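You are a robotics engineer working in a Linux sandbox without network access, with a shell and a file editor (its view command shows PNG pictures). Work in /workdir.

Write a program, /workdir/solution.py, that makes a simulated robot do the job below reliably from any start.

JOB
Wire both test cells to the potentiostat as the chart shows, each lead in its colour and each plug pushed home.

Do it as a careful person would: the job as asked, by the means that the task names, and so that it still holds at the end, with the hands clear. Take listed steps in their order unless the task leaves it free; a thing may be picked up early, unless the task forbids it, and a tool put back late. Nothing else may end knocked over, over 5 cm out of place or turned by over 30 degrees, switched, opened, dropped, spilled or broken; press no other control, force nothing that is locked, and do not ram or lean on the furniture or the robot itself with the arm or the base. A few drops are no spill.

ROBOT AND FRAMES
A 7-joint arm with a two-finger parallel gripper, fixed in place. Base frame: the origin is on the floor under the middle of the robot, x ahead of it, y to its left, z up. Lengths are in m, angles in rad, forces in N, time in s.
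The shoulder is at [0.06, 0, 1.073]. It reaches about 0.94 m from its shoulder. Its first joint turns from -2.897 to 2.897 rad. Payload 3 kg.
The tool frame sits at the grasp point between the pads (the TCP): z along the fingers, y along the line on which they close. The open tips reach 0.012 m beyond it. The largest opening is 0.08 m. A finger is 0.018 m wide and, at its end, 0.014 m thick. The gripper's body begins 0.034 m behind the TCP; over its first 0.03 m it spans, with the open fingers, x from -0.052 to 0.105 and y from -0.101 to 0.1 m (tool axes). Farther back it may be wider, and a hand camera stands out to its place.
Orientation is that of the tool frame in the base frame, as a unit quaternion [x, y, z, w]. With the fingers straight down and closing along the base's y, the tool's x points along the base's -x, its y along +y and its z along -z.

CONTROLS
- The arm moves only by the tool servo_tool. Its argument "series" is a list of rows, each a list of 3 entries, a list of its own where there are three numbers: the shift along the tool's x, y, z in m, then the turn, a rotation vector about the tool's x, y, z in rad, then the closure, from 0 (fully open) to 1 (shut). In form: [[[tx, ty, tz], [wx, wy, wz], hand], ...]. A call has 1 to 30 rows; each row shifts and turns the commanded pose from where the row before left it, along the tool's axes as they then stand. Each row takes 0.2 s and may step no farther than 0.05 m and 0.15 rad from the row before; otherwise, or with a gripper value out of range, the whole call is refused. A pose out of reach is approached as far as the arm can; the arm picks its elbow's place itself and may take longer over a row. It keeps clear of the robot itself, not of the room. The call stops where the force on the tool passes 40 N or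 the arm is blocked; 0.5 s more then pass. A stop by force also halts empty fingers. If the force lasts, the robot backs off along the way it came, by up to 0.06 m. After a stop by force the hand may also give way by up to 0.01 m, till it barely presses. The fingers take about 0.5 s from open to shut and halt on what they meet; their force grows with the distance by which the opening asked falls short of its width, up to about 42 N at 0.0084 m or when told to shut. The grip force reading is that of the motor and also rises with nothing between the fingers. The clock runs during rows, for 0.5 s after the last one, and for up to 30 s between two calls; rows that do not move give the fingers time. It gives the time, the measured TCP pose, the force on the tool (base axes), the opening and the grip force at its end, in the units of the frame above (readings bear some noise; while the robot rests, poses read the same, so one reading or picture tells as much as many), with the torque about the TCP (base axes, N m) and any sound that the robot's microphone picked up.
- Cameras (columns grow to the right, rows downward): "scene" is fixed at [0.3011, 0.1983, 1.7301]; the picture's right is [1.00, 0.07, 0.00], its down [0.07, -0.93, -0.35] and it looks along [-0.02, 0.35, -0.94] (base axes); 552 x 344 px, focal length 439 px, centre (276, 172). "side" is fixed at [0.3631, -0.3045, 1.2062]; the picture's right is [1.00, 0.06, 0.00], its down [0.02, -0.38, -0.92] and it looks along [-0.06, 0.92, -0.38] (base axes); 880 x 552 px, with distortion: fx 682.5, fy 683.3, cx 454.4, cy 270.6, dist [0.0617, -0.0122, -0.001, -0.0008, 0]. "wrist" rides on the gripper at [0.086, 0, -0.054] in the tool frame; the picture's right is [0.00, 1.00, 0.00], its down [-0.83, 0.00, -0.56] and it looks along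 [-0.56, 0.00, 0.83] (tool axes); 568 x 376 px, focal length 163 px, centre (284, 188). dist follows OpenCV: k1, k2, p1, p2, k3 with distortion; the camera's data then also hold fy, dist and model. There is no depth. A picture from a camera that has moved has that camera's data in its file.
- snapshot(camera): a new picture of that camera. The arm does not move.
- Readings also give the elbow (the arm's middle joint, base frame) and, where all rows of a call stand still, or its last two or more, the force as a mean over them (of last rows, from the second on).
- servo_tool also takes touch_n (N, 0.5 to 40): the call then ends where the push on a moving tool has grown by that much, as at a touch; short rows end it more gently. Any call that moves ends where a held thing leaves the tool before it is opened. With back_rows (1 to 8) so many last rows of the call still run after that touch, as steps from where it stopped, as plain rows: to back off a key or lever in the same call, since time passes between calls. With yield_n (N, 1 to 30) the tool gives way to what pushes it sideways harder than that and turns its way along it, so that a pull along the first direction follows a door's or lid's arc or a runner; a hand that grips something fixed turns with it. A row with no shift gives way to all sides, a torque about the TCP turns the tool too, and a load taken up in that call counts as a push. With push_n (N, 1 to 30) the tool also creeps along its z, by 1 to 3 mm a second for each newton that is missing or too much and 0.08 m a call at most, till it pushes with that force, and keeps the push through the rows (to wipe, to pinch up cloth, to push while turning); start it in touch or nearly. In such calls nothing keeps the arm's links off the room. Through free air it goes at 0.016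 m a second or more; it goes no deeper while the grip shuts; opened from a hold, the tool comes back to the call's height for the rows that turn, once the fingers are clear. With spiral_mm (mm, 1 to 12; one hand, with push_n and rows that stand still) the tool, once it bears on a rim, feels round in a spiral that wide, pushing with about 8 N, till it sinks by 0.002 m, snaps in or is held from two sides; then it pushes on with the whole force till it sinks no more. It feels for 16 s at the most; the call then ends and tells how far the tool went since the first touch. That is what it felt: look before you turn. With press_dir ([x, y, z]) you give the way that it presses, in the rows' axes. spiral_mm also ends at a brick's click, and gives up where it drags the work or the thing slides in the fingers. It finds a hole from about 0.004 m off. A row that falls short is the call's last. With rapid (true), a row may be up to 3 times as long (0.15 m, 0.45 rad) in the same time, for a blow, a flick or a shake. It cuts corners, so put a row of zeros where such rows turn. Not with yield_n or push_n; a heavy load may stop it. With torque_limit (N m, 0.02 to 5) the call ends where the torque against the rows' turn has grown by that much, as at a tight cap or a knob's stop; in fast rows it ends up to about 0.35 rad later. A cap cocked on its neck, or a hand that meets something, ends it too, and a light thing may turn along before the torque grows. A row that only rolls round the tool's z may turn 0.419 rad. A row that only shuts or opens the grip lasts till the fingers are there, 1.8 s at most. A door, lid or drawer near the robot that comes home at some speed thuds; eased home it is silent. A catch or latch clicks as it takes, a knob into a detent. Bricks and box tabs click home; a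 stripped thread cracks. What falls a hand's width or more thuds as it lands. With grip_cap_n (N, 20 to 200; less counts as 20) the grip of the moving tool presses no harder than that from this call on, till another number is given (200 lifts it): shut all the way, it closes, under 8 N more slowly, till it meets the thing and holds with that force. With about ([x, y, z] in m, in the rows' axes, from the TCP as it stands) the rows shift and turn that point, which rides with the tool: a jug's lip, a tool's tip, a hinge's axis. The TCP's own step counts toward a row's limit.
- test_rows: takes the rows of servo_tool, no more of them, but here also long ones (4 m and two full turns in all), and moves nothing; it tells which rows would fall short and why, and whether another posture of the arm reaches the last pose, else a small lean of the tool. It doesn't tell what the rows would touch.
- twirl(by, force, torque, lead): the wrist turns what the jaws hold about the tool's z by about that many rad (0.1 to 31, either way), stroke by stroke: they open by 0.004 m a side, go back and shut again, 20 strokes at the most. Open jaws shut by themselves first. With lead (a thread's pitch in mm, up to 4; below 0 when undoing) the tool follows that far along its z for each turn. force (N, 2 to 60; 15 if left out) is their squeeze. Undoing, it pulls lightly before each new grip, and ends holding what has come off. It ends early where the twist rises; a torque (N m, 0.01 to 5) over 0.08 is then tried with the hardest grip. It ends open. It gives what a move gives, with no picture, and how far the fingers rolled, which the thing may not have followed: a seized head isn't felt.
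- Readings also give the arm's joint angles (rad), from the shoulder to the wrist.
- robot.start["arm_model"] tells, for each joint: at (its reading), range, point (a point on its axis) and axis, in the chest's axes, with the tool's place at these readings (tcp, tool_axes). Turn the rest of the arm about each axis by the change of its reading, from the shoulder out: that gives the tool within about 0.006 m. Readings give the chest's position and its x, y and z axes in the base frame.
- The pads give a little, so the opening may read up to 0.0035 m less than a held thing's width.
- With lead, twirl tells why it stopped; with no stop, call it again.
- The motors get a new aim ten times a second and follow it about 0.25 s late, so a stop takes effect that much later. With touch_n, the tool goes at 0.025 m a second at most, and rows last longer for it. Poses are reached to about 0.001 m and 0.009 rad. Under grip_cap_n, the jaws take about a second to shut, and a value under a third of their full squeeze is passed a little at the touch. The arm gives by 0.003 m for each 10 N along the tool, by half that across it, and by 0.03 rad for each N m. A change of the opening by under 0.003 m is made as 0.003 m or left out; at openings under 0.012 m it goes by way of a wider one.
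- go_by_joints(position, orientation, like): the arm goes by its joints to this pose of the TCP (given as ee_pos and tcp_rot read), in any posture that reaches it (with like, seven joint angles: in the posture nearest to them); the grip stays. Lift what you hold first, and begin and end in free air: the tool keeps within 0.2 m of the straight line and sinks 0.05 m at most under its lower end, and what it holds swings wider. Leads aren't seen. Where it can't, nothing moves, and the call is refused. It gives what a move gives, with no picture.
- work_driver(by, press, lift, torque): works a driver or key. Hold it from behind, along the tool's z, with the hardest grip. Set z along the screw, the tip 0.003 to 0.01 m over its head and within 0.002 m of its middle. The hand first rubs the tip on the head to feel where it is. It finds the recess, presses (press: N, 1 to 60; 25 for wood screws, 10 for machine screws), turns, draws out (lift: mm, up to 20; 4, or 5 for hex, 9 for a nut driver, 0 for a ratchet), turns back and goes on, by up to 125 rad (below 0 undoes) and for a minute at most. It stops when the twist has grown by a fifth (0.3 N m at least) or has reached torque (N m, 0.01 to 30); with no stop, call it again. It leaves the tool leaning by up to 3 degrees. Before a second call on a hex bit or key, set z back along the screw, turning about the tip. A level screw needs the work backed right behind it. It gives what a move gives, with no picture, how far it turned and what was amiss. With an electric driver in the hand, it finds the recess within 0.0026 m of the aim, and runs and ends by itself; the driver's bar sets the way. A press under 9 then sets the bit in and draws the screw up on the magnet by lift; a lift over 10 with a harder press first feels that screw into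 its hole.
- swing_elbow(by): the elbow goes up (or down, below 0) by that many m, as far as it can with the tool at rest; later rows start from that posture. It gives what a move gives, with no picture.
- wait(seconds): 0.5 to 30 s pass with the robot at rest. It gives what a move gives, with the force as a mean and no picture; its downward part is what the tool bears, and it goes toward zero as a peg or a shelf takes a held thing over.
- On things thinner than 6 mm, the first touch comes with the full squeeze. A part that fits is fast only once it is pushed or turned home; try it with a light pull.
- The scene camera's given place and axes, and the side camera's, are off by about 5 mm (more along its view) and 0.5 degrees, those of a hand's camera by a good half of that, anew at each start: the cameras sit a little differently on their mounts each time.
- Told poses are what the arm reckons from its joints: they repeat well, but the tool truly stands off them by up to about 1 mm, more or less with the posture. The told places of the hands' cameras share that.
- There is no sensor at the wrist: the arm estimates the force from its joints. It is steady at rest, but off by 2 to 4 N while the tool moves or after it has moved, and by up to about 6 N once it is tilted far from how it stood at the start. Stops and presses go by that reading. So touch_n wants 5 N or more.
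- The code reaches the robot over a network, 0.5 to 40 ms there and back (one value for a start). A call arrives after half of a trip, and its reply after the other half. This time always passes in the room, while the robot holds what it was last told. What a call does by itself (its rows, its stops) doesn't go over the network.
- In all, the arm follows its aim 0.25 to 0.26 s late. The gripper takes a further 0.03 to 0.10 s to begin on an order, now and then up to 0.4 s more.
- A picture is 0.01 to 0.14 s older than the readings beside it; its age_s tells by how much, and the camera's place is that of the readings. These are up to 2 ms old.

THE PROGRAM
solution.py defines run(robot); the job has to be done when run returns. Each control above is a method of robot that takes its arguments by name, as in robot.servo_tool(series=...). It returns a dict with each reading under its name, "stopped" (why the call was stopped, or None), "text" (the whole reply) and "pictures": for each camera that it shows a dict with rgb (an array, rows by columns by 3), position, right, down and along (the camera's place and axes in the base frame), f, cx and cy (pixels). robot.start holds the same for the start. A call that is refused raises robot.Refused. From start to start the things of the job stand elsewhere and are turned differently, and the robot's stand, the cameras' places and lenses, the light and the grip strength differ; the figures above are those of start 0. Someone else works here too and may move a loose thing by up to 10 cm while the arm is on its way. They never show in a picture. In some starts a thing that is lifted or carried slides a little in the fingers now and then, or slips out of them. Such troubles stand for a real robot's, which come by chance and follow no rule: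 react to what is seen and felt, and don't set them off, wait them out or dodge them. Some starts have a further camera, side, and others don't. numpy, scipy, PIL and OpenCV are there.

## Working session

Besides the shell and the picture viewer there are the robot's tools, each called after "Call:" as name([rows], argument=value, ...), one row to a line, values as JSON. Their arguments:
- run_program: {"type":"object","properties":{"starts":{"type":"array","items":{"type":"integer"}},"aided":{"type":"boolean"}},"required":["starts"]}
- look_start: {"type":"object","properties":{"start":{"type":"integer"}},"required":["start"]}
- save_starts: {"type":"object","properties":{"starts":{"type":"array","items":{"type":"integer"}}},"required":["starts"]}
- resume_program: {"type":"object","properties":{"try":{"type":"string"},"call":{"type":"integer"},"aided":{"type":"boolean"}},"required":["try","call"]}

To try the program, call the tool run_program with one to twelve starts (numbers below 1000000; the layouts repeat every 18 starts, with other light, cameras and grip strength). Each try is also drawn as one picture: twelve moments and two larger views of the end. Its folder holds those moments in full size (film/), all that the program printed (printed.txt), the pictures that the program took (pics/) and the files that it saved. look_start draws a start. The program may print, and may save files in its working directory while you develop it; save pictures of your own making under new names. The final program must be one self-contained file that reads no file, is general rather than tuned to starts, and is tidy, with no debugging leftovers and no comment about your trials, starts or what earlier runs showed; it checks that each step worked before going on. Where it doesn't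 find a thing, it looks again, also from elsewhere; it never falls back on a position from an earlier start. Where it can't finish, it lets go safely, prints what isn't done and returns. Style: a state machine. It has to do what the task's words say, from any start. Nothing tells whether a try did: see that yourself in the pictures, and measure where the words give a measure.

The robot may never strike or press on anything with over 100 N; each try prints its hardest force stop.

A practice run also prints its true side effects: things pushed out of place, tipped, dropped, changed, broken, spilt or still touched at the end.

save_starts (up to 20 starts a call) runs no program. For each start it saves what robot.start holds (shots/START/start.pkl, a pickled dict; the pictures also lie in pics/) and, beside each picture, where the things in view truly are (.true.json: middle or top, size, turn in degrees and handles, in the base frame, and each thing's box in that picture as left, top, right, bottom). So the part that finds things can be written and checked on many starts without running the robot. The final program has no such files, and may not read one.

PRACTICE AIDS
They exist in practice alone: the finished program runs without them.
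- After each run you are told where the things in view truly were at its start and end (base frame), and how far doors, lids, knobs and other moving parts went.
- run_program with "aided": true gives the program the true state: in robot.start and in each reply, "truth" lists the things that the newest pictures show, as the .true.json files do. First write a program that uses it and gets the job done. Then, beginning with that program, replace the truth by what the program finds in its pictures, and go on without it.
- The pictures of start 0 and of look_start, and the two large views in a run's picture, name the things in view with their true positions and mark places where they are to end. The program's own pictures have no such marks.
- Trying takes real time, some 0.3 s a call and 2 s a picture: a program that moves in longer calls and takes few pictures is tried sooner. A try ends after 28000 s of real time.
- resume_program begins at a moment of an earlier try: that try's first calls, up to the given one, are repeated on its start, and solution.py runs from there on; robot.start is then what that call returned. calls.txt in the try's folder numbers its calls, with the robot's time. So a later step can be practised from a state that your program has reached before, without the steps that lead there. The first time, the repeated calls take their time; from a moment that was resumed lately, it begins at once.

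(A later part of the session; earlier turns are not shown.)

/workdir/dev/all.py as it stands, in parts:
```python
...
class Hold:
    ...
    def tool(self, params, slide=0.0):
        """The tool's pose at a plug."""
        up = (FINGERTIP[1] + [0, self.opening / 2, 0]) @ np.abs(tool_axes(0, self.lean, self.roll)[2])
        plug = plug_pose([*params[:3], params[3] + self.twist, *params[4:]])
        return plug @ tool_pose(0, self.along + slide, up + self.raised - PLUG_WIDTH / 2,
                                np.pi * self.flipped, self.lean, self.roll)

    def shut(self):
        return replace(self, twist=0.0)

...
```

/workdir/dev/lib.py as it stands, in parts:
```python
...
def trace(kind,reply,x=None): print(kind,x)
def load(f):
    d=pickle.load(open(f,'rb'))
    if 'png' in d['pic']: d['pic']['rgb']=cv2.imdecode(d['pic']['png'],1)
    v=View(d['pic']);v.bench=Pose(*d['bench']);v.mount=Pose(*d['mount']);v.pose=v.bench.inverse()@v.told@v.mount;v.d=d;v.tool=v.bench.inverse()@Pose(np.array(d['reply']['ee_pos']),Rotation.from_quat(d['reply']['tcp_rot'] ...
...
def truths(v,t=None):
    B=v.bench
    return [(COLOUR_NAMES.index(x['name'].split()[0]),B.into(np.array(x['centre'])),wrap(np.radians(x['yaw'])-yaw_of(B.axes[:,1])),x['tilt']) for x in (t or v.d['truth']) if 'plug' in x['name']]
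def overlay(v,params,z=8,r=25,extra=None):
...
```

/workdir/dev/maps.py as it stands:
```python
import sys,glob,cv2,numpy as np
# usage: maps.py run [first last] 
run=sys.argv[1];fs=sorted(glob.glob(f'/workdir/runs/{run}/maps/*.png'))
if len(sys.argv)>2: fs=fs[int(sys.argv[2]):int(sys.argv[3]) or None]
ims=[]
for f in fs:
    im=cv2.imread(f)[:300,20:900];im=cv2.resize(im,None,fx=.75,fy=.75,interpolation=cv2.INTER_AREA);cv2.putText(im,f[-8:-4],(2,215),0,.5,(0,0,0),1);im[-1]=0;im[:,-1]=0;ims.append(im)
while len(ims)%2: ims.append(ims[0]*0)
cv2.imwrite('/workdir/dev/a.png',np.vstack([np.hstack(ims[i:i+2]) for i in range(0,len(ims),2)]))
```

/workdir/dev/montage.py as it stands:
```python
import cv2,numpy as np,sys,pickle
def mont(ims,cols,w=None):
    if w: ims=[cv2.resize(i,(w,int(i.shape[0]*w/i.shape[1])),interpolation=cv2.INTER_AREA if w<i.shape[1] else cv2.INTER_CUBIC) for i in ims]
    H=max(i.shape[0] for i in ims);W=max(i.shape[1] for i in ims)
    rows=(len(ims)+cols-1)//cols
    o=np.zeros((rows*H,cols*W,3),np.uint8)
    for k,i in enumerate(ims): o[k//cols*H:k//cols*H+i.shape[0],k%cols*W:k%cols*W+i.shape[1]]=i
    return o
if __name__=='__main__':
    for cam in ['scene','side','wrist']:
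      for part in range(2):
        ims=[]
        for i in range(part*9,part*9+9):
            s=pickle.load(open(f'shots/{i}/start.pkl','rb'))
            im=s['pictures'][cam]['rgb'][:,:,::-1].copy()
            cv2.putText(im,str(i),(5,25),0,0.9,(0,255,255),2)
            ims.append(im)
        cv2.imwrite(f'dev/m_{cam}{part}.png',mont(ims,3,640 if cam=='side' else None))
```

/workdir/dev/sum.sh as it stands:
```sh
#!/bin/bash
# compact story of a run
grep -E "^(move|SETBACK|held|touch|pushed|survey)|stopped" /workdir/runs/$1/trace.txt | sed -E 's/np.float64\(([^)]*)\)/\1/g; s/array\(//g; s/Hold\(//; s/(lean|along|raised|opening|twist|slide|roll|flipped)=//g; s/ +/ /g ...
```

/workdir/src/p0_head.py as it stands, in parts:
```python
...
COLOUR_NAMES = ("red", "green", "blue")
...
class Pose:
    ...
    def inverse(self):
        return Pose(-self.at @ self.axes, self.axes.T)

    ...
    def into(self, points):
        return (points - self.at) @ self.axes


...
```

View /workdir/dev/b.png

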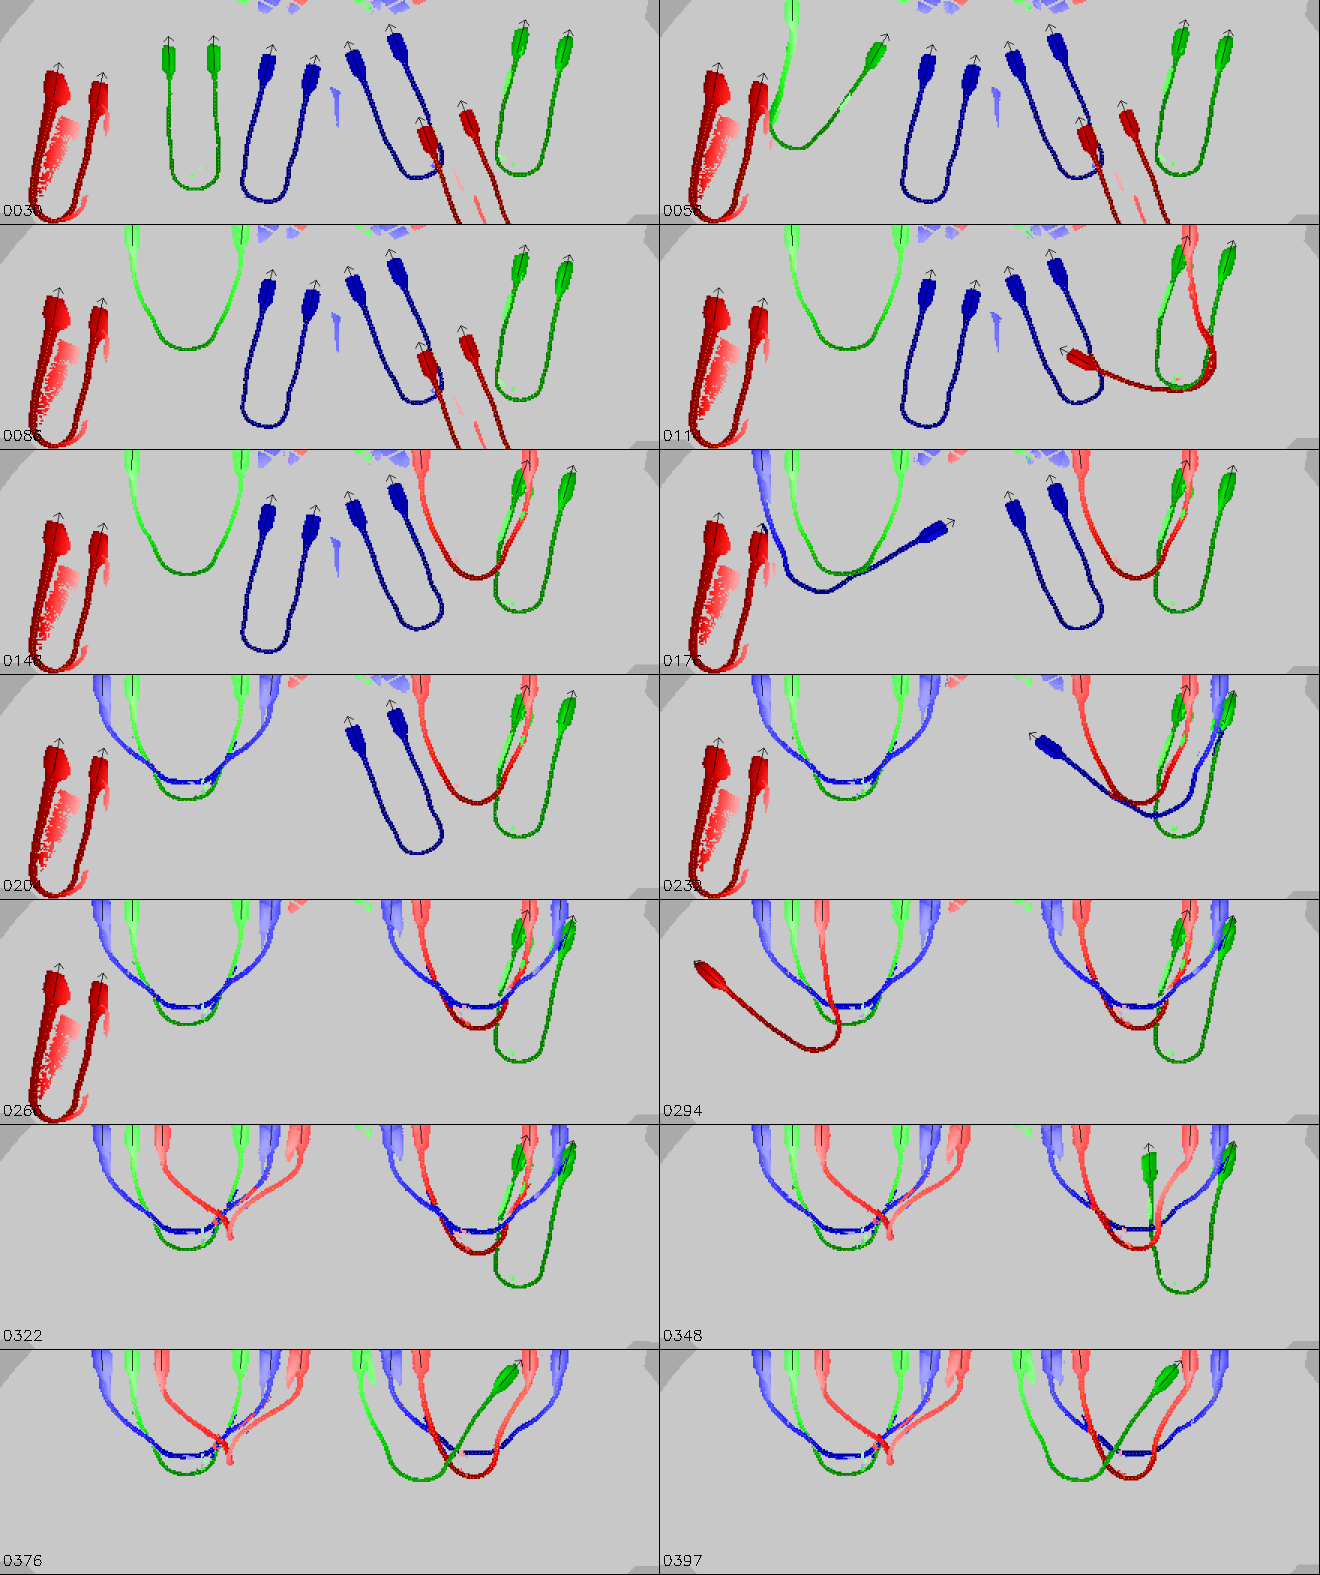

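View /workdir/dev/a.png

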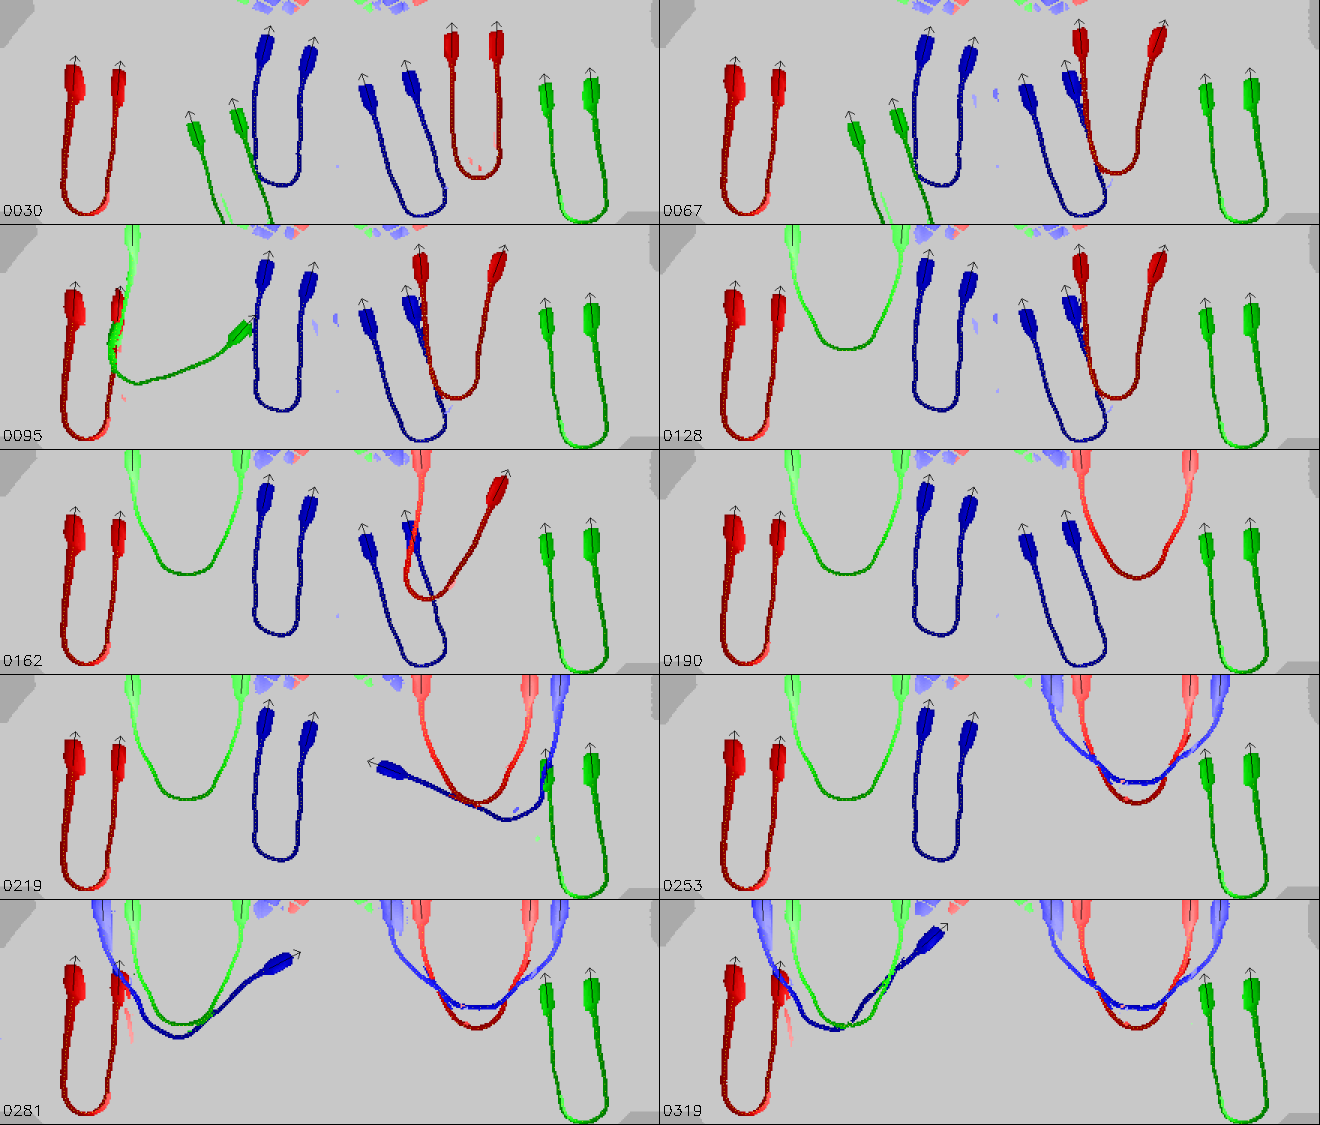

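```bash
cd /workdir; dev/sum.sh 008_start7 150| grep -v -E "^(touch|held)|touch_n': 8} stopped in row (9|1[0-9])" | head -52
```

```text
survey [30] real 64
move ([ 0.1606, -0.0645, 0.0083, 0.0302, -0.0233, -0. ]), 'red socket 9', 1.5035, 0.25, -0.011, 0.0015, 0.03, 0, 0.0, 0.0, False), [ 0.12 , -0.015 , 0
 [43] t63.3 p[0.6364, 0.1947, 0.7896] F[-1.3, -2.0, -0.8] gap0.0146 {'touch_n': 8} stopped in row 8
 [44] t67.1 p[0.6447, 0.1948, 0.7906] F[-2.8, -0.5, -1.0] [-9.7, -2.62, 2.29] gap0.0146 {'push_n': 20, 'spiral_mm': 4} stopped in row 5: it sank and b
pushed (False, [-0. , -0.0054, 0.0009]))
pushed (False, [-0.0001, -0.0022, 0.0002]))
SETBACK The plug had to be put down.
survey [67] real 187
move ([-0.18 , -0.1813, 0.0083, 0.2959, -0.0233, 0. ]), 'green socket 2', 1.8433, 0.25, -0.011, 0.0015, 0.03, 0, 0.0, 0.0, False), [-0.2652, -0.0148, 
pushed (True, [-0.0003, 0.0023, -0.0003]))
survey [95] real 257
move ([-0.1206, -0.1461, 0.0082, 5.5627, -0.0329, -0. ]), 'green socket 4', 1.5789, 0.25, -0.011, 0.0015, 0.03, 0, 0.0, 0.0, False), [-0.12 , -0.015 ,
 [108] t179.2 p[0.6319, 0.4354, 0.7899] F[-2.5, -1.3, 0.0] gap0.0148 {'touch_n': 8} stopped in row 6
pushed (False, [ 0.0006, -0.0172, -0.0002]))
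 [114] t207.2 p[0.6438, 0.4352, 0.7844] F[-2.1, -3.0, -2.0] [-10.68, -2.62, 0.78] gap0.0148 snap {'push_n': 20, 'spiral_mm': 4} stopped in row 5: it s
pushed (True, [0. , 0.0006, 0.0002]))
survey [128] real 383
move ([ 0.1196, -0.059 , 0.0083, 0.092 , -0.0239, -0. ]), 'red socket 9', 2.4835, 0.25, -0.007, 0.0015, 0.03, 0, 0.0, 0.0, False), [ 0.12 , -0.015 , 0
 [141] t246.1 p[0.6398, 0.1948, 0.7871] F[-2.4, -0.6, -1.2] gap0.0148 {'touch_n': 8} stopped in row 6
 [142] t249.2 p[0.649, 0.1949, 0.7886] F[-1.6, 1.8, -1.5] [-10.21, -0.17, 1.91] gap0.0148 {'push_n': 20, 'spiral_mm': 4} stopped in row 5: it sank and
pushed (False, [ 0. , -0.0083, 0.0017]))
pushed (True, [ 0.0002, -0.0019, 0.0005]))
survey [162] real 475
move ([ 0.2221, -0.0567, 0.0075, 5.8919, -0.0181, -0. ]), 'red socket 11', 1.84, 0.35, -0.011, 0.0015, 0.034, 0.2, 0.0, 0.0, False), [ 0.2653, -0.0148
pushed (True, [-0.0003, 0.0017, 0.0001]))
survey [190] real 554
move ([ 0.1072, -0.1134, 0.0083, 0.2906, -0.0109, -0. ]), 'blue socket 12', 5.0867, 0.25, -0.003, 0.0015, 0.023, 0, -0.03, 0.0, False), [ 0.3053, -0.0
pushed (True, [-0.0004, -0.0019, 0.0009]))
survey [219] real 636
move ([ 0.0786, -0.129 , 0.0073, 1.2077, -0.011 , 0. ]), 'blue socket 8', 3.1199, 0.35, -0.003, 0.0015, 0.034, -0.2, 0.0, 0.0, False), [ 0.08 , -0.015
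 [232] t403.3 p[0.6409, 0.2345, 0.7873] F[-0.2, -0.8, 0.4] gap0.0146 {'touch_n': 8} stopped in row 6
 [233] t406.9 p[0.6518, 0.2345, 0.7898] F[-3.6, -2.1, -2.1] [-9.65, -2.32, 2.84] gap0.0146 {'push_n': 20, 'spiral_mm': 4} stopped in row 5: it sank an
pushed (False, [ 0.0005, -0.0074, 0.0026]))
 [239] t419.5 p[0.6564, 0.235, 0.7886] F[-1.4, -0.8, -2.0] [-10.8, -2.81, 1.33] gap0.0146 snap {'push_n': 20, 'spiral_mm': 4} stopped in row 5: it san
pushed (True, [ 0.0001, -0.0026, 0.0011]))
survey [253] real 748
move ([-0.0877, -0.0661, 0.0078, 6.0839, -0.0123, 0. ]), 'blue socket 1', 5.6505, 0.45, -0.011, 0.0015, 0.023, 0, 0.0, 0.0, False), [-0.3052, -0.0148,
 [266] t468.2 p[0.6358, 0.619, 0.7888] F[-0.3, 0.2, -1.6] gap0.0146 {'touch_n': 8} stopped in row 8
 [267] t471.6 p[0.6501, 0.6186, 0.7892] F[-2.9, -3.1, -1.0] [-10.98, -4.51, -0.55] gap0.0146 snap {'push_n': 20, 'spiral_mm': 4} stopped in row 5: it 
pushed (True, [0.0008, 0.0004, 0.0003]))
survey [281] real 844
move ([-0.0687, -0.0872, 0.0077, 5.1983, -0.0088, -0. ]), 'blue socket 5', 7.0765, 0.45, -0.007, 0.0015, 0.04, 0.4, 0.0, 0.0, False), [-0.08 , -0.015 
 [294] t513.1 p[0.6354, 0.3922, 0.7892] F[-1.1, -1.4, -1.2] gap0.0146 {'touch_n': 8} stopped in row 7
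 [295] t516.2 p[0.6443, 0.391, 0.7902] F[-3.4, -1.5, -2.5] [-9.62, -3.47, -0.04] gap0.0146 {'push_n': 20, 'spiral_mm': 4} stopped in row 5: it sank an
pushed (False, [ 0.0011, -0.0065, 0.0013]))
 [300] t524.8 p[0.633, 0.393, 0.7887] F[-1.0, -1.0, -2.0] gap0.0146 {'touch_n': 8} stopped in row 6
 [301] t530.8 p[0.6409, 0.3933, 0.7852] F[-2.5, -0.4, -0.4] [-10.72, -1.18, -0.39] gap0.0146 {'push_n': 20, 'spiral_mm': 4} stopped in row 5: it sank 
pushed (False, [-0.0009, -0.009 , -0.004 ]))
SETBACK The plug had to be put down.
survey [319] real 1019
move ([-0.0802, -0.0547, 0.0077, 5.4727, -0.0274, 0. ]), 'blue socket 5', 9.8918, 0.35, -0.011, 0.0015, 0.04, 0.4, 0.0, 0.0, False), [-0.08 , -0.015 ,
 [327] t572.3 p[0.6108, 0.3997, 0.7567] F[-3.2, -2.6, 3.7] gap0.0397 {'touch_n': 7} stopped in row 16
```

```bash
cd /workdir; grep -v -E "^(cand|pairs|  plug|harm|task|refresh)" runs/008_start7/trace.txt | awk '/STATE sight/{p=1} /STATE (survey|let_go)/{p=0} p' | grep -v look | sed -E 's/np.float64//g; s/array//g; s/ +/ /g' | cut -c1-200 | head -64
```

```text
STATE sight
held (([-0.0005, 0.0006, -0.0012, 0.0117, 0.1105, -0.0083]), (0.7522123893805309))
STATE insert
 [42] t61.2 p[0.6267, 0.1947, 0.7895] F[0.0, -2.8, -0.8] [0.1, -2.96, -0.8] gap0.0148 {'touch_n': 8} 
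 [43] t63.3 p[0.6364, 0.1947, 0.7896] F[-1.3, -2.0, -0.8] gap0.0146 {'touch_n': 8} stopped in row 8: the force on the tool changed by as much as was asked; the commanded pos
touch [ 0.0002 -0.0136 -0. ]
 [44] t67.1 p[0.6447, 0.1948, 0.7906] F[-2.8, -0.5, -1.0] [-9.7, -2.62, 2.29] gap0.0146 {'push_n': 20, 'spiral_mm': 4} stopped in row 5: it sank and bears again, or is held from two sides; the command
 [45] t68.6 p[0.6448, 0.1949, 0.7907] F[-24.6, -3.5, 5.2] [-20.8, -2.84, 4.4] gap0.0146 {'push_n': 22} 
pushed (False, ([-0. , -0.0054, 0.0009]))
 [46] t70.7 p[0.6168, 0.1943, 0.8242] F[-0.2, -2.0, -1.7] [-0.33, -2.03, -1.59] gap0.0146 
STATE sight
held (([ 0. , 0.0008, -0.0003, -0.0074, -0.03 , 0.0044]), (0.8090909090909091))
STATE insert
 [48] t73.6 p[0.6246, 0.1954, 0.7898] F[-1.1, -1.7, 0.2] [-1.0, -1.66, 0.15] gap0.0146 {'touch_n': 8} 
 [49] t76.8 p[0.6448, 0.1948, 0.7896] F[-1.2, -0.5, -0.8] gap0.0146 {'touch_n': 8} stopped in row 13: the force on the tool changed by as much as was asked; the commanded po
touch [ 0. -0.0042 -0. ]
 [50] t78.3 p[0.6468, 0.195, 0.7899] F[-22.3, -2.8, 5.2] [-18.72, -2.6, 4.48] gap0.0146 {'push_n': 22} 
pushed (False, ([-0.0001, -0.0022, 0.0002]))
 [51] t80.6 p[0.6143, 0.1947, 0.8246] F[0.2, -2.5, -1.9] [0.22, -2.67, -2.03] gap0.0146 
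STATE put_down
 [52] t85.2 p[0.6056, 0.1953, 0.752] F[-1.9, 0.4, 1.2] [-1.15, 0.52, 0.7] gap0.0146 {'touch_n': 8} 
 [53] t86.3 p[0.6058, 0.1953, 0.7535] F[-1.0, 0.2, 0.6] [-1.0, 0.21, 0.65] gap0.0146 
 [54] t87.2 p[0.6063, 0.1955, 0.7537] F[-1.9, -0.6, -0.6] [-1.8, -0.54, -0.11] gap0.0257 
 [55] t88.9 p[0.6065, 0.1954, 0.8446] F[-0.3, -2.0, 1.0] [-0.3, -1.93, 0.78] gap0.0257 
SETBACK The plug had to be put down.
STATE sight
held (([-0.0004, 0.0023, -0.0016, -0.0037, 0.0423, -0.0036]), (0.7027027027027027))
STATE insert
 [79] t130.2 p[0.6247, 0.5786, 0.7892] F[-1.0, -0.4, -0.5] [-1.23, -0.71, -0.51] gap0.0146 {'touch_n': 8} 
 [80] t133.0 p[0.6415, 0.5785, 0.7892] F[3.4, -1.7, 1.2] gap0.0146 {'touch_n': 8} stopped in row 11: the force on the tool changed by as much as was asked; the commanded po
touch [ 0.0003 -0.0068 -0. ]
 [81] t134.5 p[0.6507, 0.5792, 0.789] F[-22.0, -11.6, 2.3] [-13.54, -8.0, 2.1] gap0.0146 snap {'push_n': 22} 
pushed (True, ([-0.0003, 0.0023, -0.0003]))
STATE sight
held (([-0.0007, 0.002 , 0.0014, 0.0073, 0.3743, 0.0214]), (0.6134453781512605))
STATE insert
 [107] t177.4 p[0.6269, 0.4352, 0.7897] F[-0.2, -1.3, 1.7] [-0.16, -1.35, 1.67] gap0.0148 {'touch_n': 8} 
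 [108] t179.2 p[0.6319, 0.4354, 0.7899] F[-2.5, -1.3, 0.0] gap0.0148 {'touch_n': 8} stopped in row 6: the force on the tool changed by as much as was asked; the commanded pos
touch [-0.0004 -0.0191 -0.0003]
 [109] t196.4 p[0.6338, 0.4344, 0.7901] F[-9.4, 0.7, 0.5] [-8.27, -1.59, 0.38] gap0.0148 {'push_n': 20, 'spiral_mm': 4} 
pushed (False, ([ 0.0006, -0.0172, -0.0002]))
 [110] t198.3 p[0.6147, 0.4335, 0.8254] F[0.4, -1.0, 0.3] [0.24, -1.11, -0.11] gap0.0148 
STATE sight
held (([ 0.0005, 0.0046, -0.0006, -0.0233, -0.4109, -0.0086]), (0.8484848484848485))
STATE insert
 [112] t201.4 p[0.6185, 0.4351, 0.784] F[0.8, -2.1, 1.1] [0.57, -2.03, 1.02] gap0.0148 {'touch_n': 8} 
 [113] t203.9 p[0.6319, 0.4349, 0.7843] F[-4.4, 0.5, 0.0] gap0.0148 {'touch_n': 8} stopped in row 10: the force on the tool changed by as much as was asked; the commanded po
touch [ 0.0003 -0.0113 0.0002]
 [114] t207.2 p[0.6438, 0.4352, 0.7844] F[-2.1, -3.0, -2.0] [-10.68, -2.62, 0.78] gap0.0148 snap {'push_n': 20, 'spiral_mm': 4} stopped in row 5: it sank and bears again, or is held from two sides; th
pushed (True, ([0. , 0.0006, 0.0002]))
STATE sight
held (([-0.0004, -0.0029, 0.0006, 0.0145, 0.09 , -0.0048]), (0.8067226890756303))
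STATE insert
 [140] t244.4 p[0.6332, 0.1949, 0.7865] F[-0.8, -1.4, -0.6] [-0.81, -1.44, -0.69] gap0.0148 {'touch_n': 8} 
 [141] t246.1 p[0.6398, 0.1948, 0.7871] F[-2.4, -0.6, -1.2] gap0.0148 {'touch_n': 8} stopped in row 6: the force on the tool changed by as much as was asked; the commanded pos
touch [ 0.0002 -0.0175 0.0001]
 [142] t249.2 p[0.649, 0.1949, 0.7886] F[-1.6, 1.8, -1.5] [-10.21, -0.17, 1.91] gap0.0148 {'push_n': 20, 'spiral_mm': 4} stopped in row 5: it sank and bears again, or is held from two sides; the comma
 [143] t250.7 p[0.6491, 0.195, 0.7888] F[-21.5, -0.9, 4.4] [-20.14, -0.96, 4.18] gap0.0148 {'push_n': 22} 
pushed (False, ([ 0. , -0.0083, 0.0017]))
 [144] t252.8 p[0.6236, 0.1955, 0.8212] F[0.0, -0.7, -1.7] [-0.1, -0.72, -1.72] gap0.0148 
STATE sight
held (([ 0.0002, 0.0002, 0.0005, -0.0101, -0.0537, -0.0003]), (0.8695652173913043))
STATE insert
 [146] t255.7 p[0.6322, 0.1947, 0.7868] F[-1.3, -0.8, 0.2] [-1.3, -0.76, 0.07] gap0.0148 {'touch_n': 8} 
```

```bash
cd /workdir/dev; cat t12.py; cat t10.py; python - <<'E'
from lib import *
v=load('/workdir/runs/008_start7/looks/0106.pkl')
print([t for t in v.d['truth'] if 'green plug' in t['name']][:2])
E
```

```text
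from lib import *
import re
ims=[]
for run in sys.argv[1:]:
  T=open(f'/workdir/runs/{run}/trace.txt').read()
  for m in re.finditer(r'move \(array\(\[(.*?)\]\), \'(\w+).*?(Hold\(.*?\)).*?STATE (sight\n  \[(\d+)\] look\nheld \(array\(\[(.*?)\]\)|survey)',T,re.S):
    if not m[5]: continue
    v=load(f'/workdir/runs/{run}/looks/{int(m[5]):04d}.pkl');c=COLOUR_NAMES.index(m[2]);hold=eval(m[3])
    E=v.tool@hold.shut().tool(np.zeros(6)).inverse()
    tr=[t for t in truths(v) if np.linalg.norm(t[1]-E.at)<.02]
    v.pose=E.inverse()@v.pose
    q,sh=fit_held_plug(v,c);old=np.array(eval(m[6]))
    print(run,m[5],hold.lean,hold.along,(q*[1e3,1e3,1e3,1,1,1]).round(2),round(sh,2),'old',old[4],'true',tr and ((E.into(tr[0][1])*1e3-[0,3,0]).round(1),round(np.radians(tr[0][3]-90),2)))
from lib import *
import re
ims=[]
for run in sys.argv[1:]:
  T=open(f'/workdir/runs/{run}/trace.txt').read()
  for m in re.finditer(r'STATE sight\n.*?\[(\d+)\] look\nheld \(array\(\[(.*?)\]\)',T,re.S):
    v=load(f'/workdir/runs/{run}/looks/{int(m[1]):04d}.pkl')
    im=cv2.resize(bgr(v)[195:285,249:319],None,fx=2.5,fy=2.5,interpolation=cv2.INTER_CUBIC)
    p=np.array(eval(m[2]));cv2.putText(im,f'{run[-2:]} {m[1]} {p[1]*1e3:.0f} {p[4]:.2f}',(2,14),0,.5,(0,255,255),1);ims.append(im)
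while len(ims)%8: ims.append(ims[0]*0)
cv2.imwrite('a.png',np.vstack([np.hstack(ims[i:i+8]) for i in range(0,len(ims),8)]))
[{'name': 'green plug', 'centre': [0.663, 0.58, 0.78], 'size': [0.016, 0.016, 0.056], 'yaw': -90.0, 'tilt': 90, 'foot_top_z': [0.771, 0.789]}, {'name': 'green plug', 'centre': [0.629, 0.435, 0.818], 'size': [0.016, 0.016, 0.056], 'yaw': -88.0, 'tilt': 93, 'foot_top_z': [0.809, 0.827]}]
```

```bash
cd /workdir/dev; cat > t13.py <<'E'
from lib import *
import re
# first sights: fit vs truth
def first_sights(run):
  T=open(f'/workdir/runs/{run}/trace.txt').read()
  for m in re.finditer(r'move \(array\(\[(.*?)\]\), \'(\w+).*?(Hold\(.*?False\)).*?STATE (sight\n  \[(\d+)\] look\nheld \(array\(\[(.*?)\]\)|survey)',T,re.S):
    if not m[5]: continue
    v=load(f'/workdir/runs/{run}/looks/{int(m[5]):04d}.pkl');c=COLOUR_NAMES.index(m[2]);hold=eval(m[3])
    E=v.tool@hold.shut().tool(np.zeros(6)).inverse()
    tr=[t for t in truths(v) if np.linalg.norm(t[1]-E.at)<.02]
    v.pose=E.inverse()@v.pose
    true=tr and (E.into(tr[0][1])*1e3-[0,3,0],np.radians(tr[0][3]-90)+np.arcsin(E.axes[2,1]))
    yield m[5],v,c,hold,np.array(eval(m[6])),true
if __name__=='__main__':
  ims=[]
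  for run in sys.argv[1:]:
    for n,v,c,hold,old,true in first_sights(run):
      if abs(old[4])>.04 or (true and abs(true[1])>.04):
        print(run,n,hold.lean,hold.along,(old*[1e3,1e3,1e3,1,1,1]).round(2),'true',true and (true[0].round(1),round(-true[1],2)))
        im=overlay(v,old,z=4,r=36);cv2.putText(im,f'{run[-1:]} {n} {old[4]:.2f}',(2,14),0,.5,(0,255,255),1);ims.append(im)
  while len(ims)%5: ims.append(ims[0]*0)
  cv2.imwrite('a.png',np.vstack([np.hstack(ims[i:i+5]) for i in range(0,len(ims),5)]))
E
python t13.py 008_start0 008_start1 008_start2 008_start3 008_start7
```

```text
008_start0 125 0.25 -0.011 [ 0.1   2.9  -1.4  -0.02  0.08 -0.  ] true []
008_start0 243 0.35 -0.003 [-0.1  -2.8   0.5  -0.01  0.05 -0.  ] true (array([ 0.4, -3.2,  0.4]), np.float64(-0.02))
008_start1 41 0.25 -0.011 [ 0.6   5.   -1.2   0.01  0.09  0.  ] true (array([-0.3, -1.7, -1.1]), np.float64(-0.01))
008_start1 133 0.25 -0.007 [ 0.3   3.    1.3  -0.    0.05  0.  ] true []
008_start1 246 0.25 -0.003 [ 0.2  -1.4   0.7  -0.01  0.08 -0.  ] true (array([-0.7, -0.7, -0.9]), np.float64(-0.1))
008_start1 340 0.25 -0.011 [ 0.6   0.6  -0.5   0.01  0.04 -0.01] true (array([-0.1, -3.3, -0.9]), np.float64(-0.01))
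008_start1 369 0.45 -0.011 [ 0.5   6.5  -0.6   0.02  0.04  0.  ] true (array([-1.1,  0.9, -1.3]), np.float64(-0.02))
008_start1 427 0.25 -0.007 [ 0.   -2.1   0.7  -0.01  0.17 -0.  ] true (array([-0.8,  0.8, -1.1]), np.float64(-0.14))
008_start2 41 0.25 -0.011 [ 1.    2.    0.1   0.01  0.04 -0.  ] true (array([0. , 0.5, 1. ]), np.float64(-0.02))
008_start2 97 0.25 -0.011 [ 1.3   1.1  -0.4   0.    0.15 -0.01] true []
008_start2 172 0.25 -0.011 [ 1.5   0.9  -1.   -0.02  0.16  0.02] true []
008_start2 269 0.45 -0.007 [ 1.1  -3.    1.1  -0.01  0.05  0.04] true (array([-0.2, -0.9,  0.9]), np.float64(-0.05))
008_start2 325 0.35 -0.003 [ 1.2   2.1  -1.9   0.   -0.19 -0.  ] true (array([-0.1,  4. ,  0.4]), np.float64(-0.0))
008_start3 127 0.25 -0.007 [ 0.7  -0.9   0.6   0.    0.1   0.01] true []
008_start3 195 0.25 -0.007 [ 0.6   0.1  -0.7   0.01  0.06  0.01] true (array([ 0.2,  1.4, -0.8]), np.float64(-0.04))
008_start3 279 0.25 -0.011 [ 0.5   2.1  -0.5   0.02  0.06 -0.01] true (array([0.1, 0.3, 0.7]), np.float64(-0.05))
008_start3 307 0.35 -0.003 [0.7  0.3  1.1  0.   0.05 0.01] true (array([-0.4,  2.3,  1.1]), np.float64(-0.02))
008_start3 363 0.35 -0.003 [ 0.6  -1.4   0.4  -0.    0.09 -0.  ] true (array([-0.4,  0.4,  0.7]), np.float64(-0.08))
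008_start7 41 0.25 -0.011 [-0.5   0.6  -1.2   0.01  0.11 -0.01] true []
008_start7 78 0.25 -0.011 [-0.4   2.3  -1.6  -0.    0.04 -0.  ] true (array([ 0.4, -1.2, -0.9]), np.float64(-0.02))
008_start7 106 0.25 -0.011 [-0.7   2.    1.4   0.01  0.37  0.02] true (array([0. , 5.5, 4. ]), np.float64(-0.05))
008_start7 139 0.25 -0.007 [-0.4  -2.9   0.6   0.01  0.09 -0.  ] true []
008_start7 230 0.35 -0.003 [-0.3  -0.5   0.8  -0.    0.09 -0.01] true (array([0.3, 1.4, 0.8]), np.float64(-0.07))
008_start7 264 0.45 -0.011 [ 0.1   1.2  -0.1  -0.01  0.05 -0.  ] true (array([-0.1, -1.4,  0.6]), np.float64(-0.03))
008_start7 292 0.45 -0.007 [-0.2   3.6  -0.8  -0.02  0.04 -0.  ] true (array([ 0. ,  3.1, -0.9]), np.float64(-0.02))
```

View /workdir/dev/a.png

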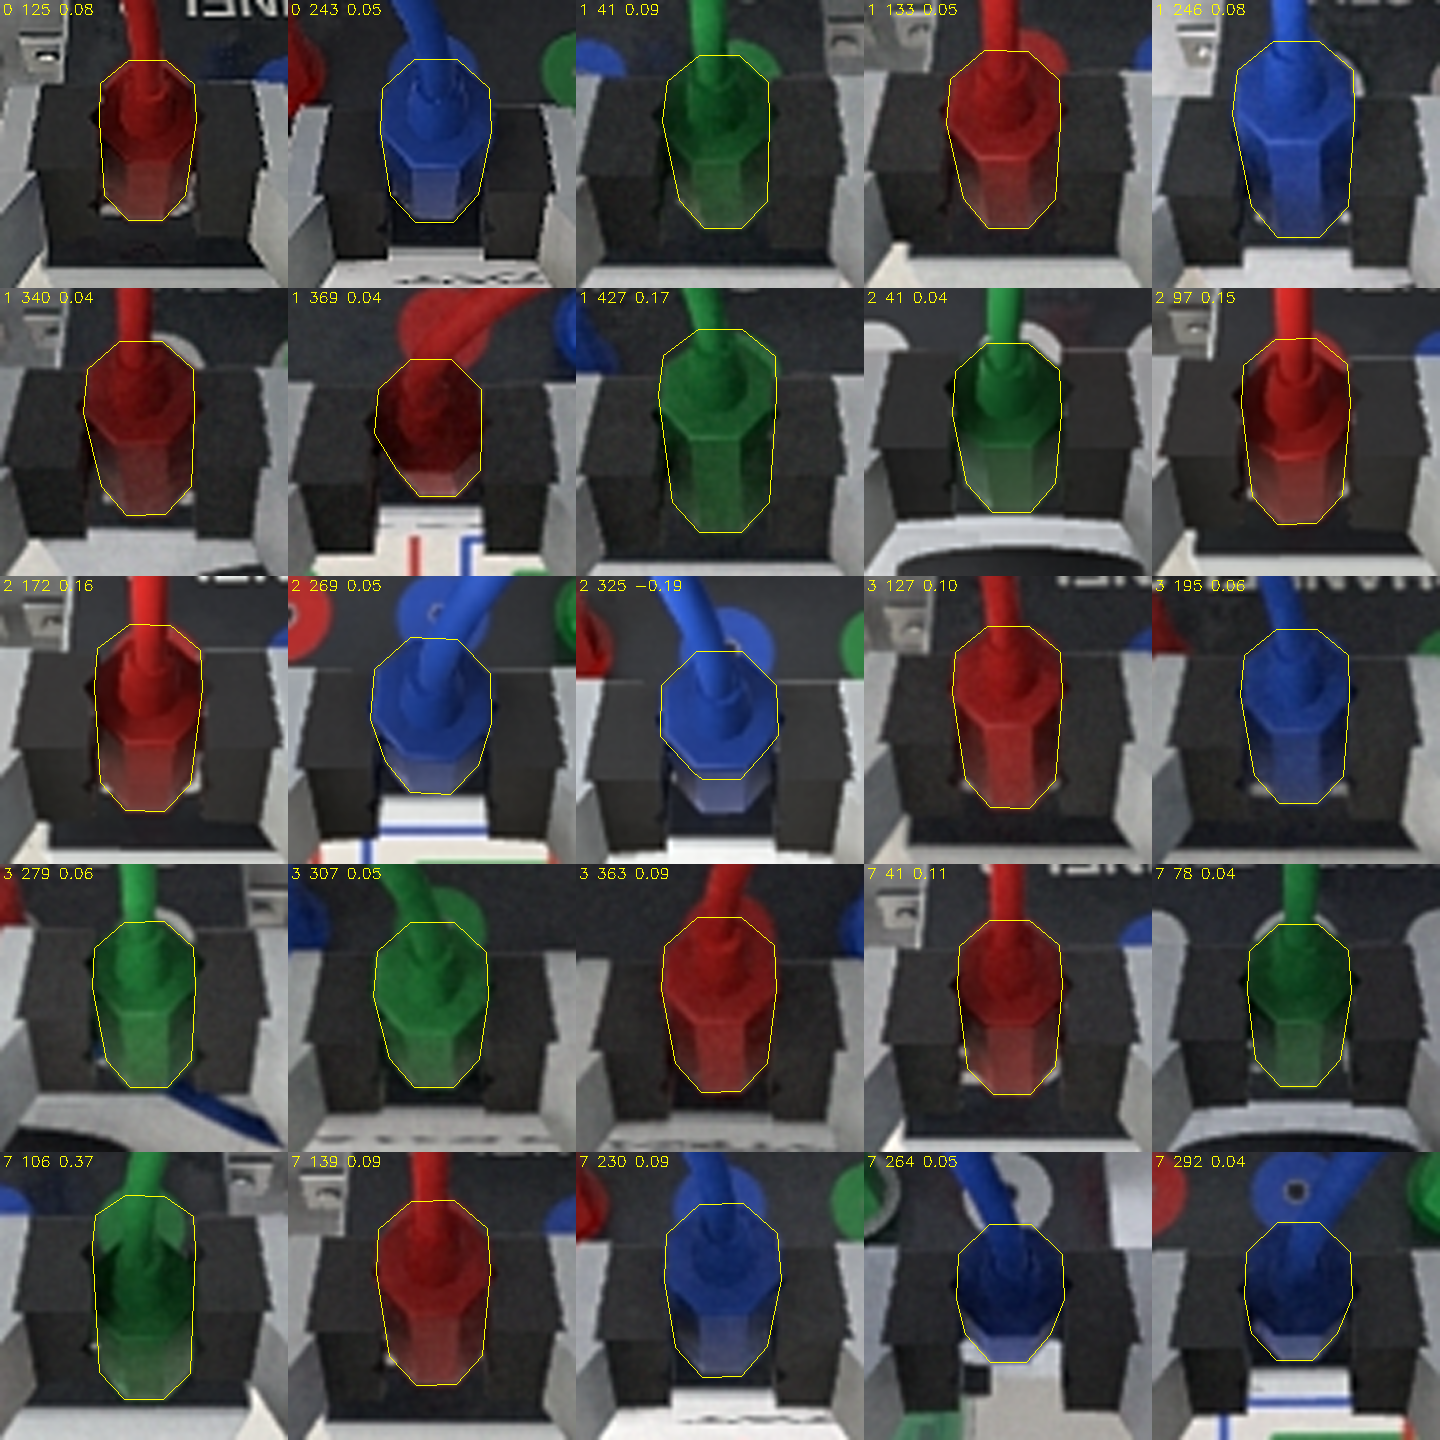

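```bash
cd /workdir/dev; python maps.py 008_start2 0 16; cd ..; dev/sum.sh 008_start2 130| grep -v -E "^(touch|held|survey)|touch_n': 8} stopped in row ([6-9]|1[0-9])|spiral" | head -60
```

```text
move ([-0.2263, -0.1165, 0.0072, 5.9106, -0.0235, 0. ]), 'green socket 2', 1.3415, 0.25, -0.011, 0.0015, 0.03, 0, 0.0, 0.0, False)
pushed (True, [-0.0006, 0.0019, 0.0001]))
move ([-0.1521, -0.1233, 0.0074, 5.4956, -0.0271, -0. ]), 'green socket 4', 2.1263, 0.25, -0.003, 0.0015, 0.03, 0, 0.0, 0.0, False
pushed (True, [-0. , -0.0012, 0.001 ]))
move ([ 0.1777, -0.0679, 0.0078, 0.2123, -0.0124, 0. ]), 'red socket 9', 1.5638, 0.25, -0.011, 0.0015, 0.03, 0, 0.0, 0.0, False), 
pushed (False, [-0.0001, -0.0072, 0.001 ]))
pushed (False, [-0. , -0.0025, -0.0017]))
SETBACK The plug had to be put down.
move ([ 0.1427, -0.0578, 0.0076, 0.0489, -0.012 , -0. ]), 'red socket 9', 1.5860, 0.25, -0.007, 0.0015, 0.03, 0, 0.0, 0.0, False),
pushed (False, [ 0.0008, -0.0054, 0.0014]))
pushed (False, [ 0.0001, -0.0094, 0.0019]))
SETBACK The plug had to be put down.
move ([ 0.148 , -0.0593, 0.008 , 6.2916, -0.0121, -0. ]), 'red socket 9', 1.6238, 0.25, -0.011, 0.0015, 0.03, 0, 0.0, 0.0, False),
pushed (False, [ 0.0008, -0.01 , 0.0037]))
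pushed (True, [0.0002, 0.0022, 0.0001]))
move ([ 0.2352, -0.0557, 0.0073, -0.0354, -0.0144, -0. ]), 'red socket 11', 1.2600, 0.25, -0.003, 0.0015, 0.03, 0, 0.0, 0.0, False
pushed (True, [-0.0007, -0.002 , 0.0015]))
move ([-0.1129, -0.0846, 0.0086, 0.3494, -0.0107, -0. ]), 'blue socket 1', 4.4763, 0.25, -0.007, 0.0015, 0.03, 0, -0.02, 0.0, Fals
pushed (False, [-0.0005, -0.0067, 0.0031]))
pushed (True, [-0.0001, -0.002 , 0.0012]))
move ([-0.0811, -0.0628, 0.0075, 5.3976, -0.0241, 0. ]), 'blue socket 5', 8.0039, 0.45, -0.007, 0.0015, 0.04, 0.4, 0.0, 0.0, False
pushed (True, [-0.0001, -0.0013, 0.0004]))
move ([ 0.0868, -0.0975, 0.0072, 5.8412, -0.0011, 0. ]), 'blue socket 12', 3.0025, 0.25, -0.003, 0.0015, 0.023, 0, 0.0, 0.0, False
pushed (True, [-0.0001, -0.0015, 0.0007]))
move ([ 0.0783, -0.0727, 0.0079, 0.8965, -0.0259, 0. ]), 'blue socket 8', 4.9270, 0.35, -0.003, 0.0015, 0.04, -0.4, 0.0, 0.0, Fals
pushed (False, [-0.0007, -0.0164, 0.0005]))
pushed (True, [ 0.0004, -0.001 , -0.0004]))
move ([-0.2736, -0.0676, 0.0077, 3.6454, -0.0128, 0. ]), 'red socket 3', 29.9524, 0.42, 0.012, 0.0045, 0.03, 0, 0.05, 0, True), [-
SETBACK A plug had to be drawn clear first.
 [361] t651.9 p[0.1324, 0.6632, 0.8505] F[6.1, 5.8, -6.9] gap0.08 stopped in row 6: the force on the tool passed its limit at 52 N
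 [363] t654.4 p[0.1886, 0.6825, 0.8887] F[-2.0, 9.6, -10.5] gap0.0792 stopped in row 5: the force on the tool passed its limit at 
 [365] t656.6 p[0.1911, 0.6495, 0.8759] F[-0.4, 15.3, -10.9] gap0.0786 stopped in row 3: the force on the tool passed its limit at
 [367] t658.2 p[0.2022, 0.6307, 0.8718] F[-0.7, 0.1, -0.3] gap0.08 pop stopped in row 3: the force on the tool passed its limit at
move ([ 0.1935, -0.1673, 0.0232, 1.4171, -0.2056, -0. ]), 'red socket 9', 10.3588, 0.35, -0.011, 0.0045, 0.03, 0, -0.03, 0.0, Fals
SETBACK The fingers did not shut on the plug alone.
move ([-0.178 , -0.1559, 0.0138, 0.8449, 0.2016, 0. ]), 'blue socket 1', 8.4640, 0.25, -0.007, 0.0045, 0.034, -0.2, -0.03, 0.0, Fa
SETBACK The fingers did not shut on the plug alone.
move ([-0.1934, -0.1468, 0.0134, 0.7911, 0.2527, 0. ]), 'blue socket 1', 5.2336, 0.25, -0.003, 0.0015, 0.023, 0, 0.01, 0.0, False)
pushed (False, [-0.0002, -0.0051, -0.001 ]))
pushed (True, [-0.0004, -0.0025, 0.0024]))
move ([-0.2734, -0.1223, 0.0083, 1.8249, -0.0945, -0. ]), 'red socket 6', 20.9684, 0.05, -0.026, 0.0015, 0.034, 0.2, -0.03, -0.2, 
SETBACK A plug had to be drawn clear first.
move ([-0.2374, -0.0729, 0.0085, 0.6017, -0.0078, -0. ]), 'red socket 6', 6.9899, 0.25, -0.003, 0.0015, 0.023, 0, -0.02, 0.0, Fals
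pushed (True, [-0.0002, -0.0022, 0.001 ]))
move ([-0.2467, -0.1364, 0.0091, 1.2584, -0.0814, 0. ]), 'red socket 3', 6.1935, 0.35, -0.003, 0.0015, 0.023, 0, 0.03, 0.0, False)
pushed (False, [-0.0012, -0.0062, 0.0001]))
pushed (False, [-0.0003, -0.0057, 0.0002]))
SETBACK The plug had to be put down.
```

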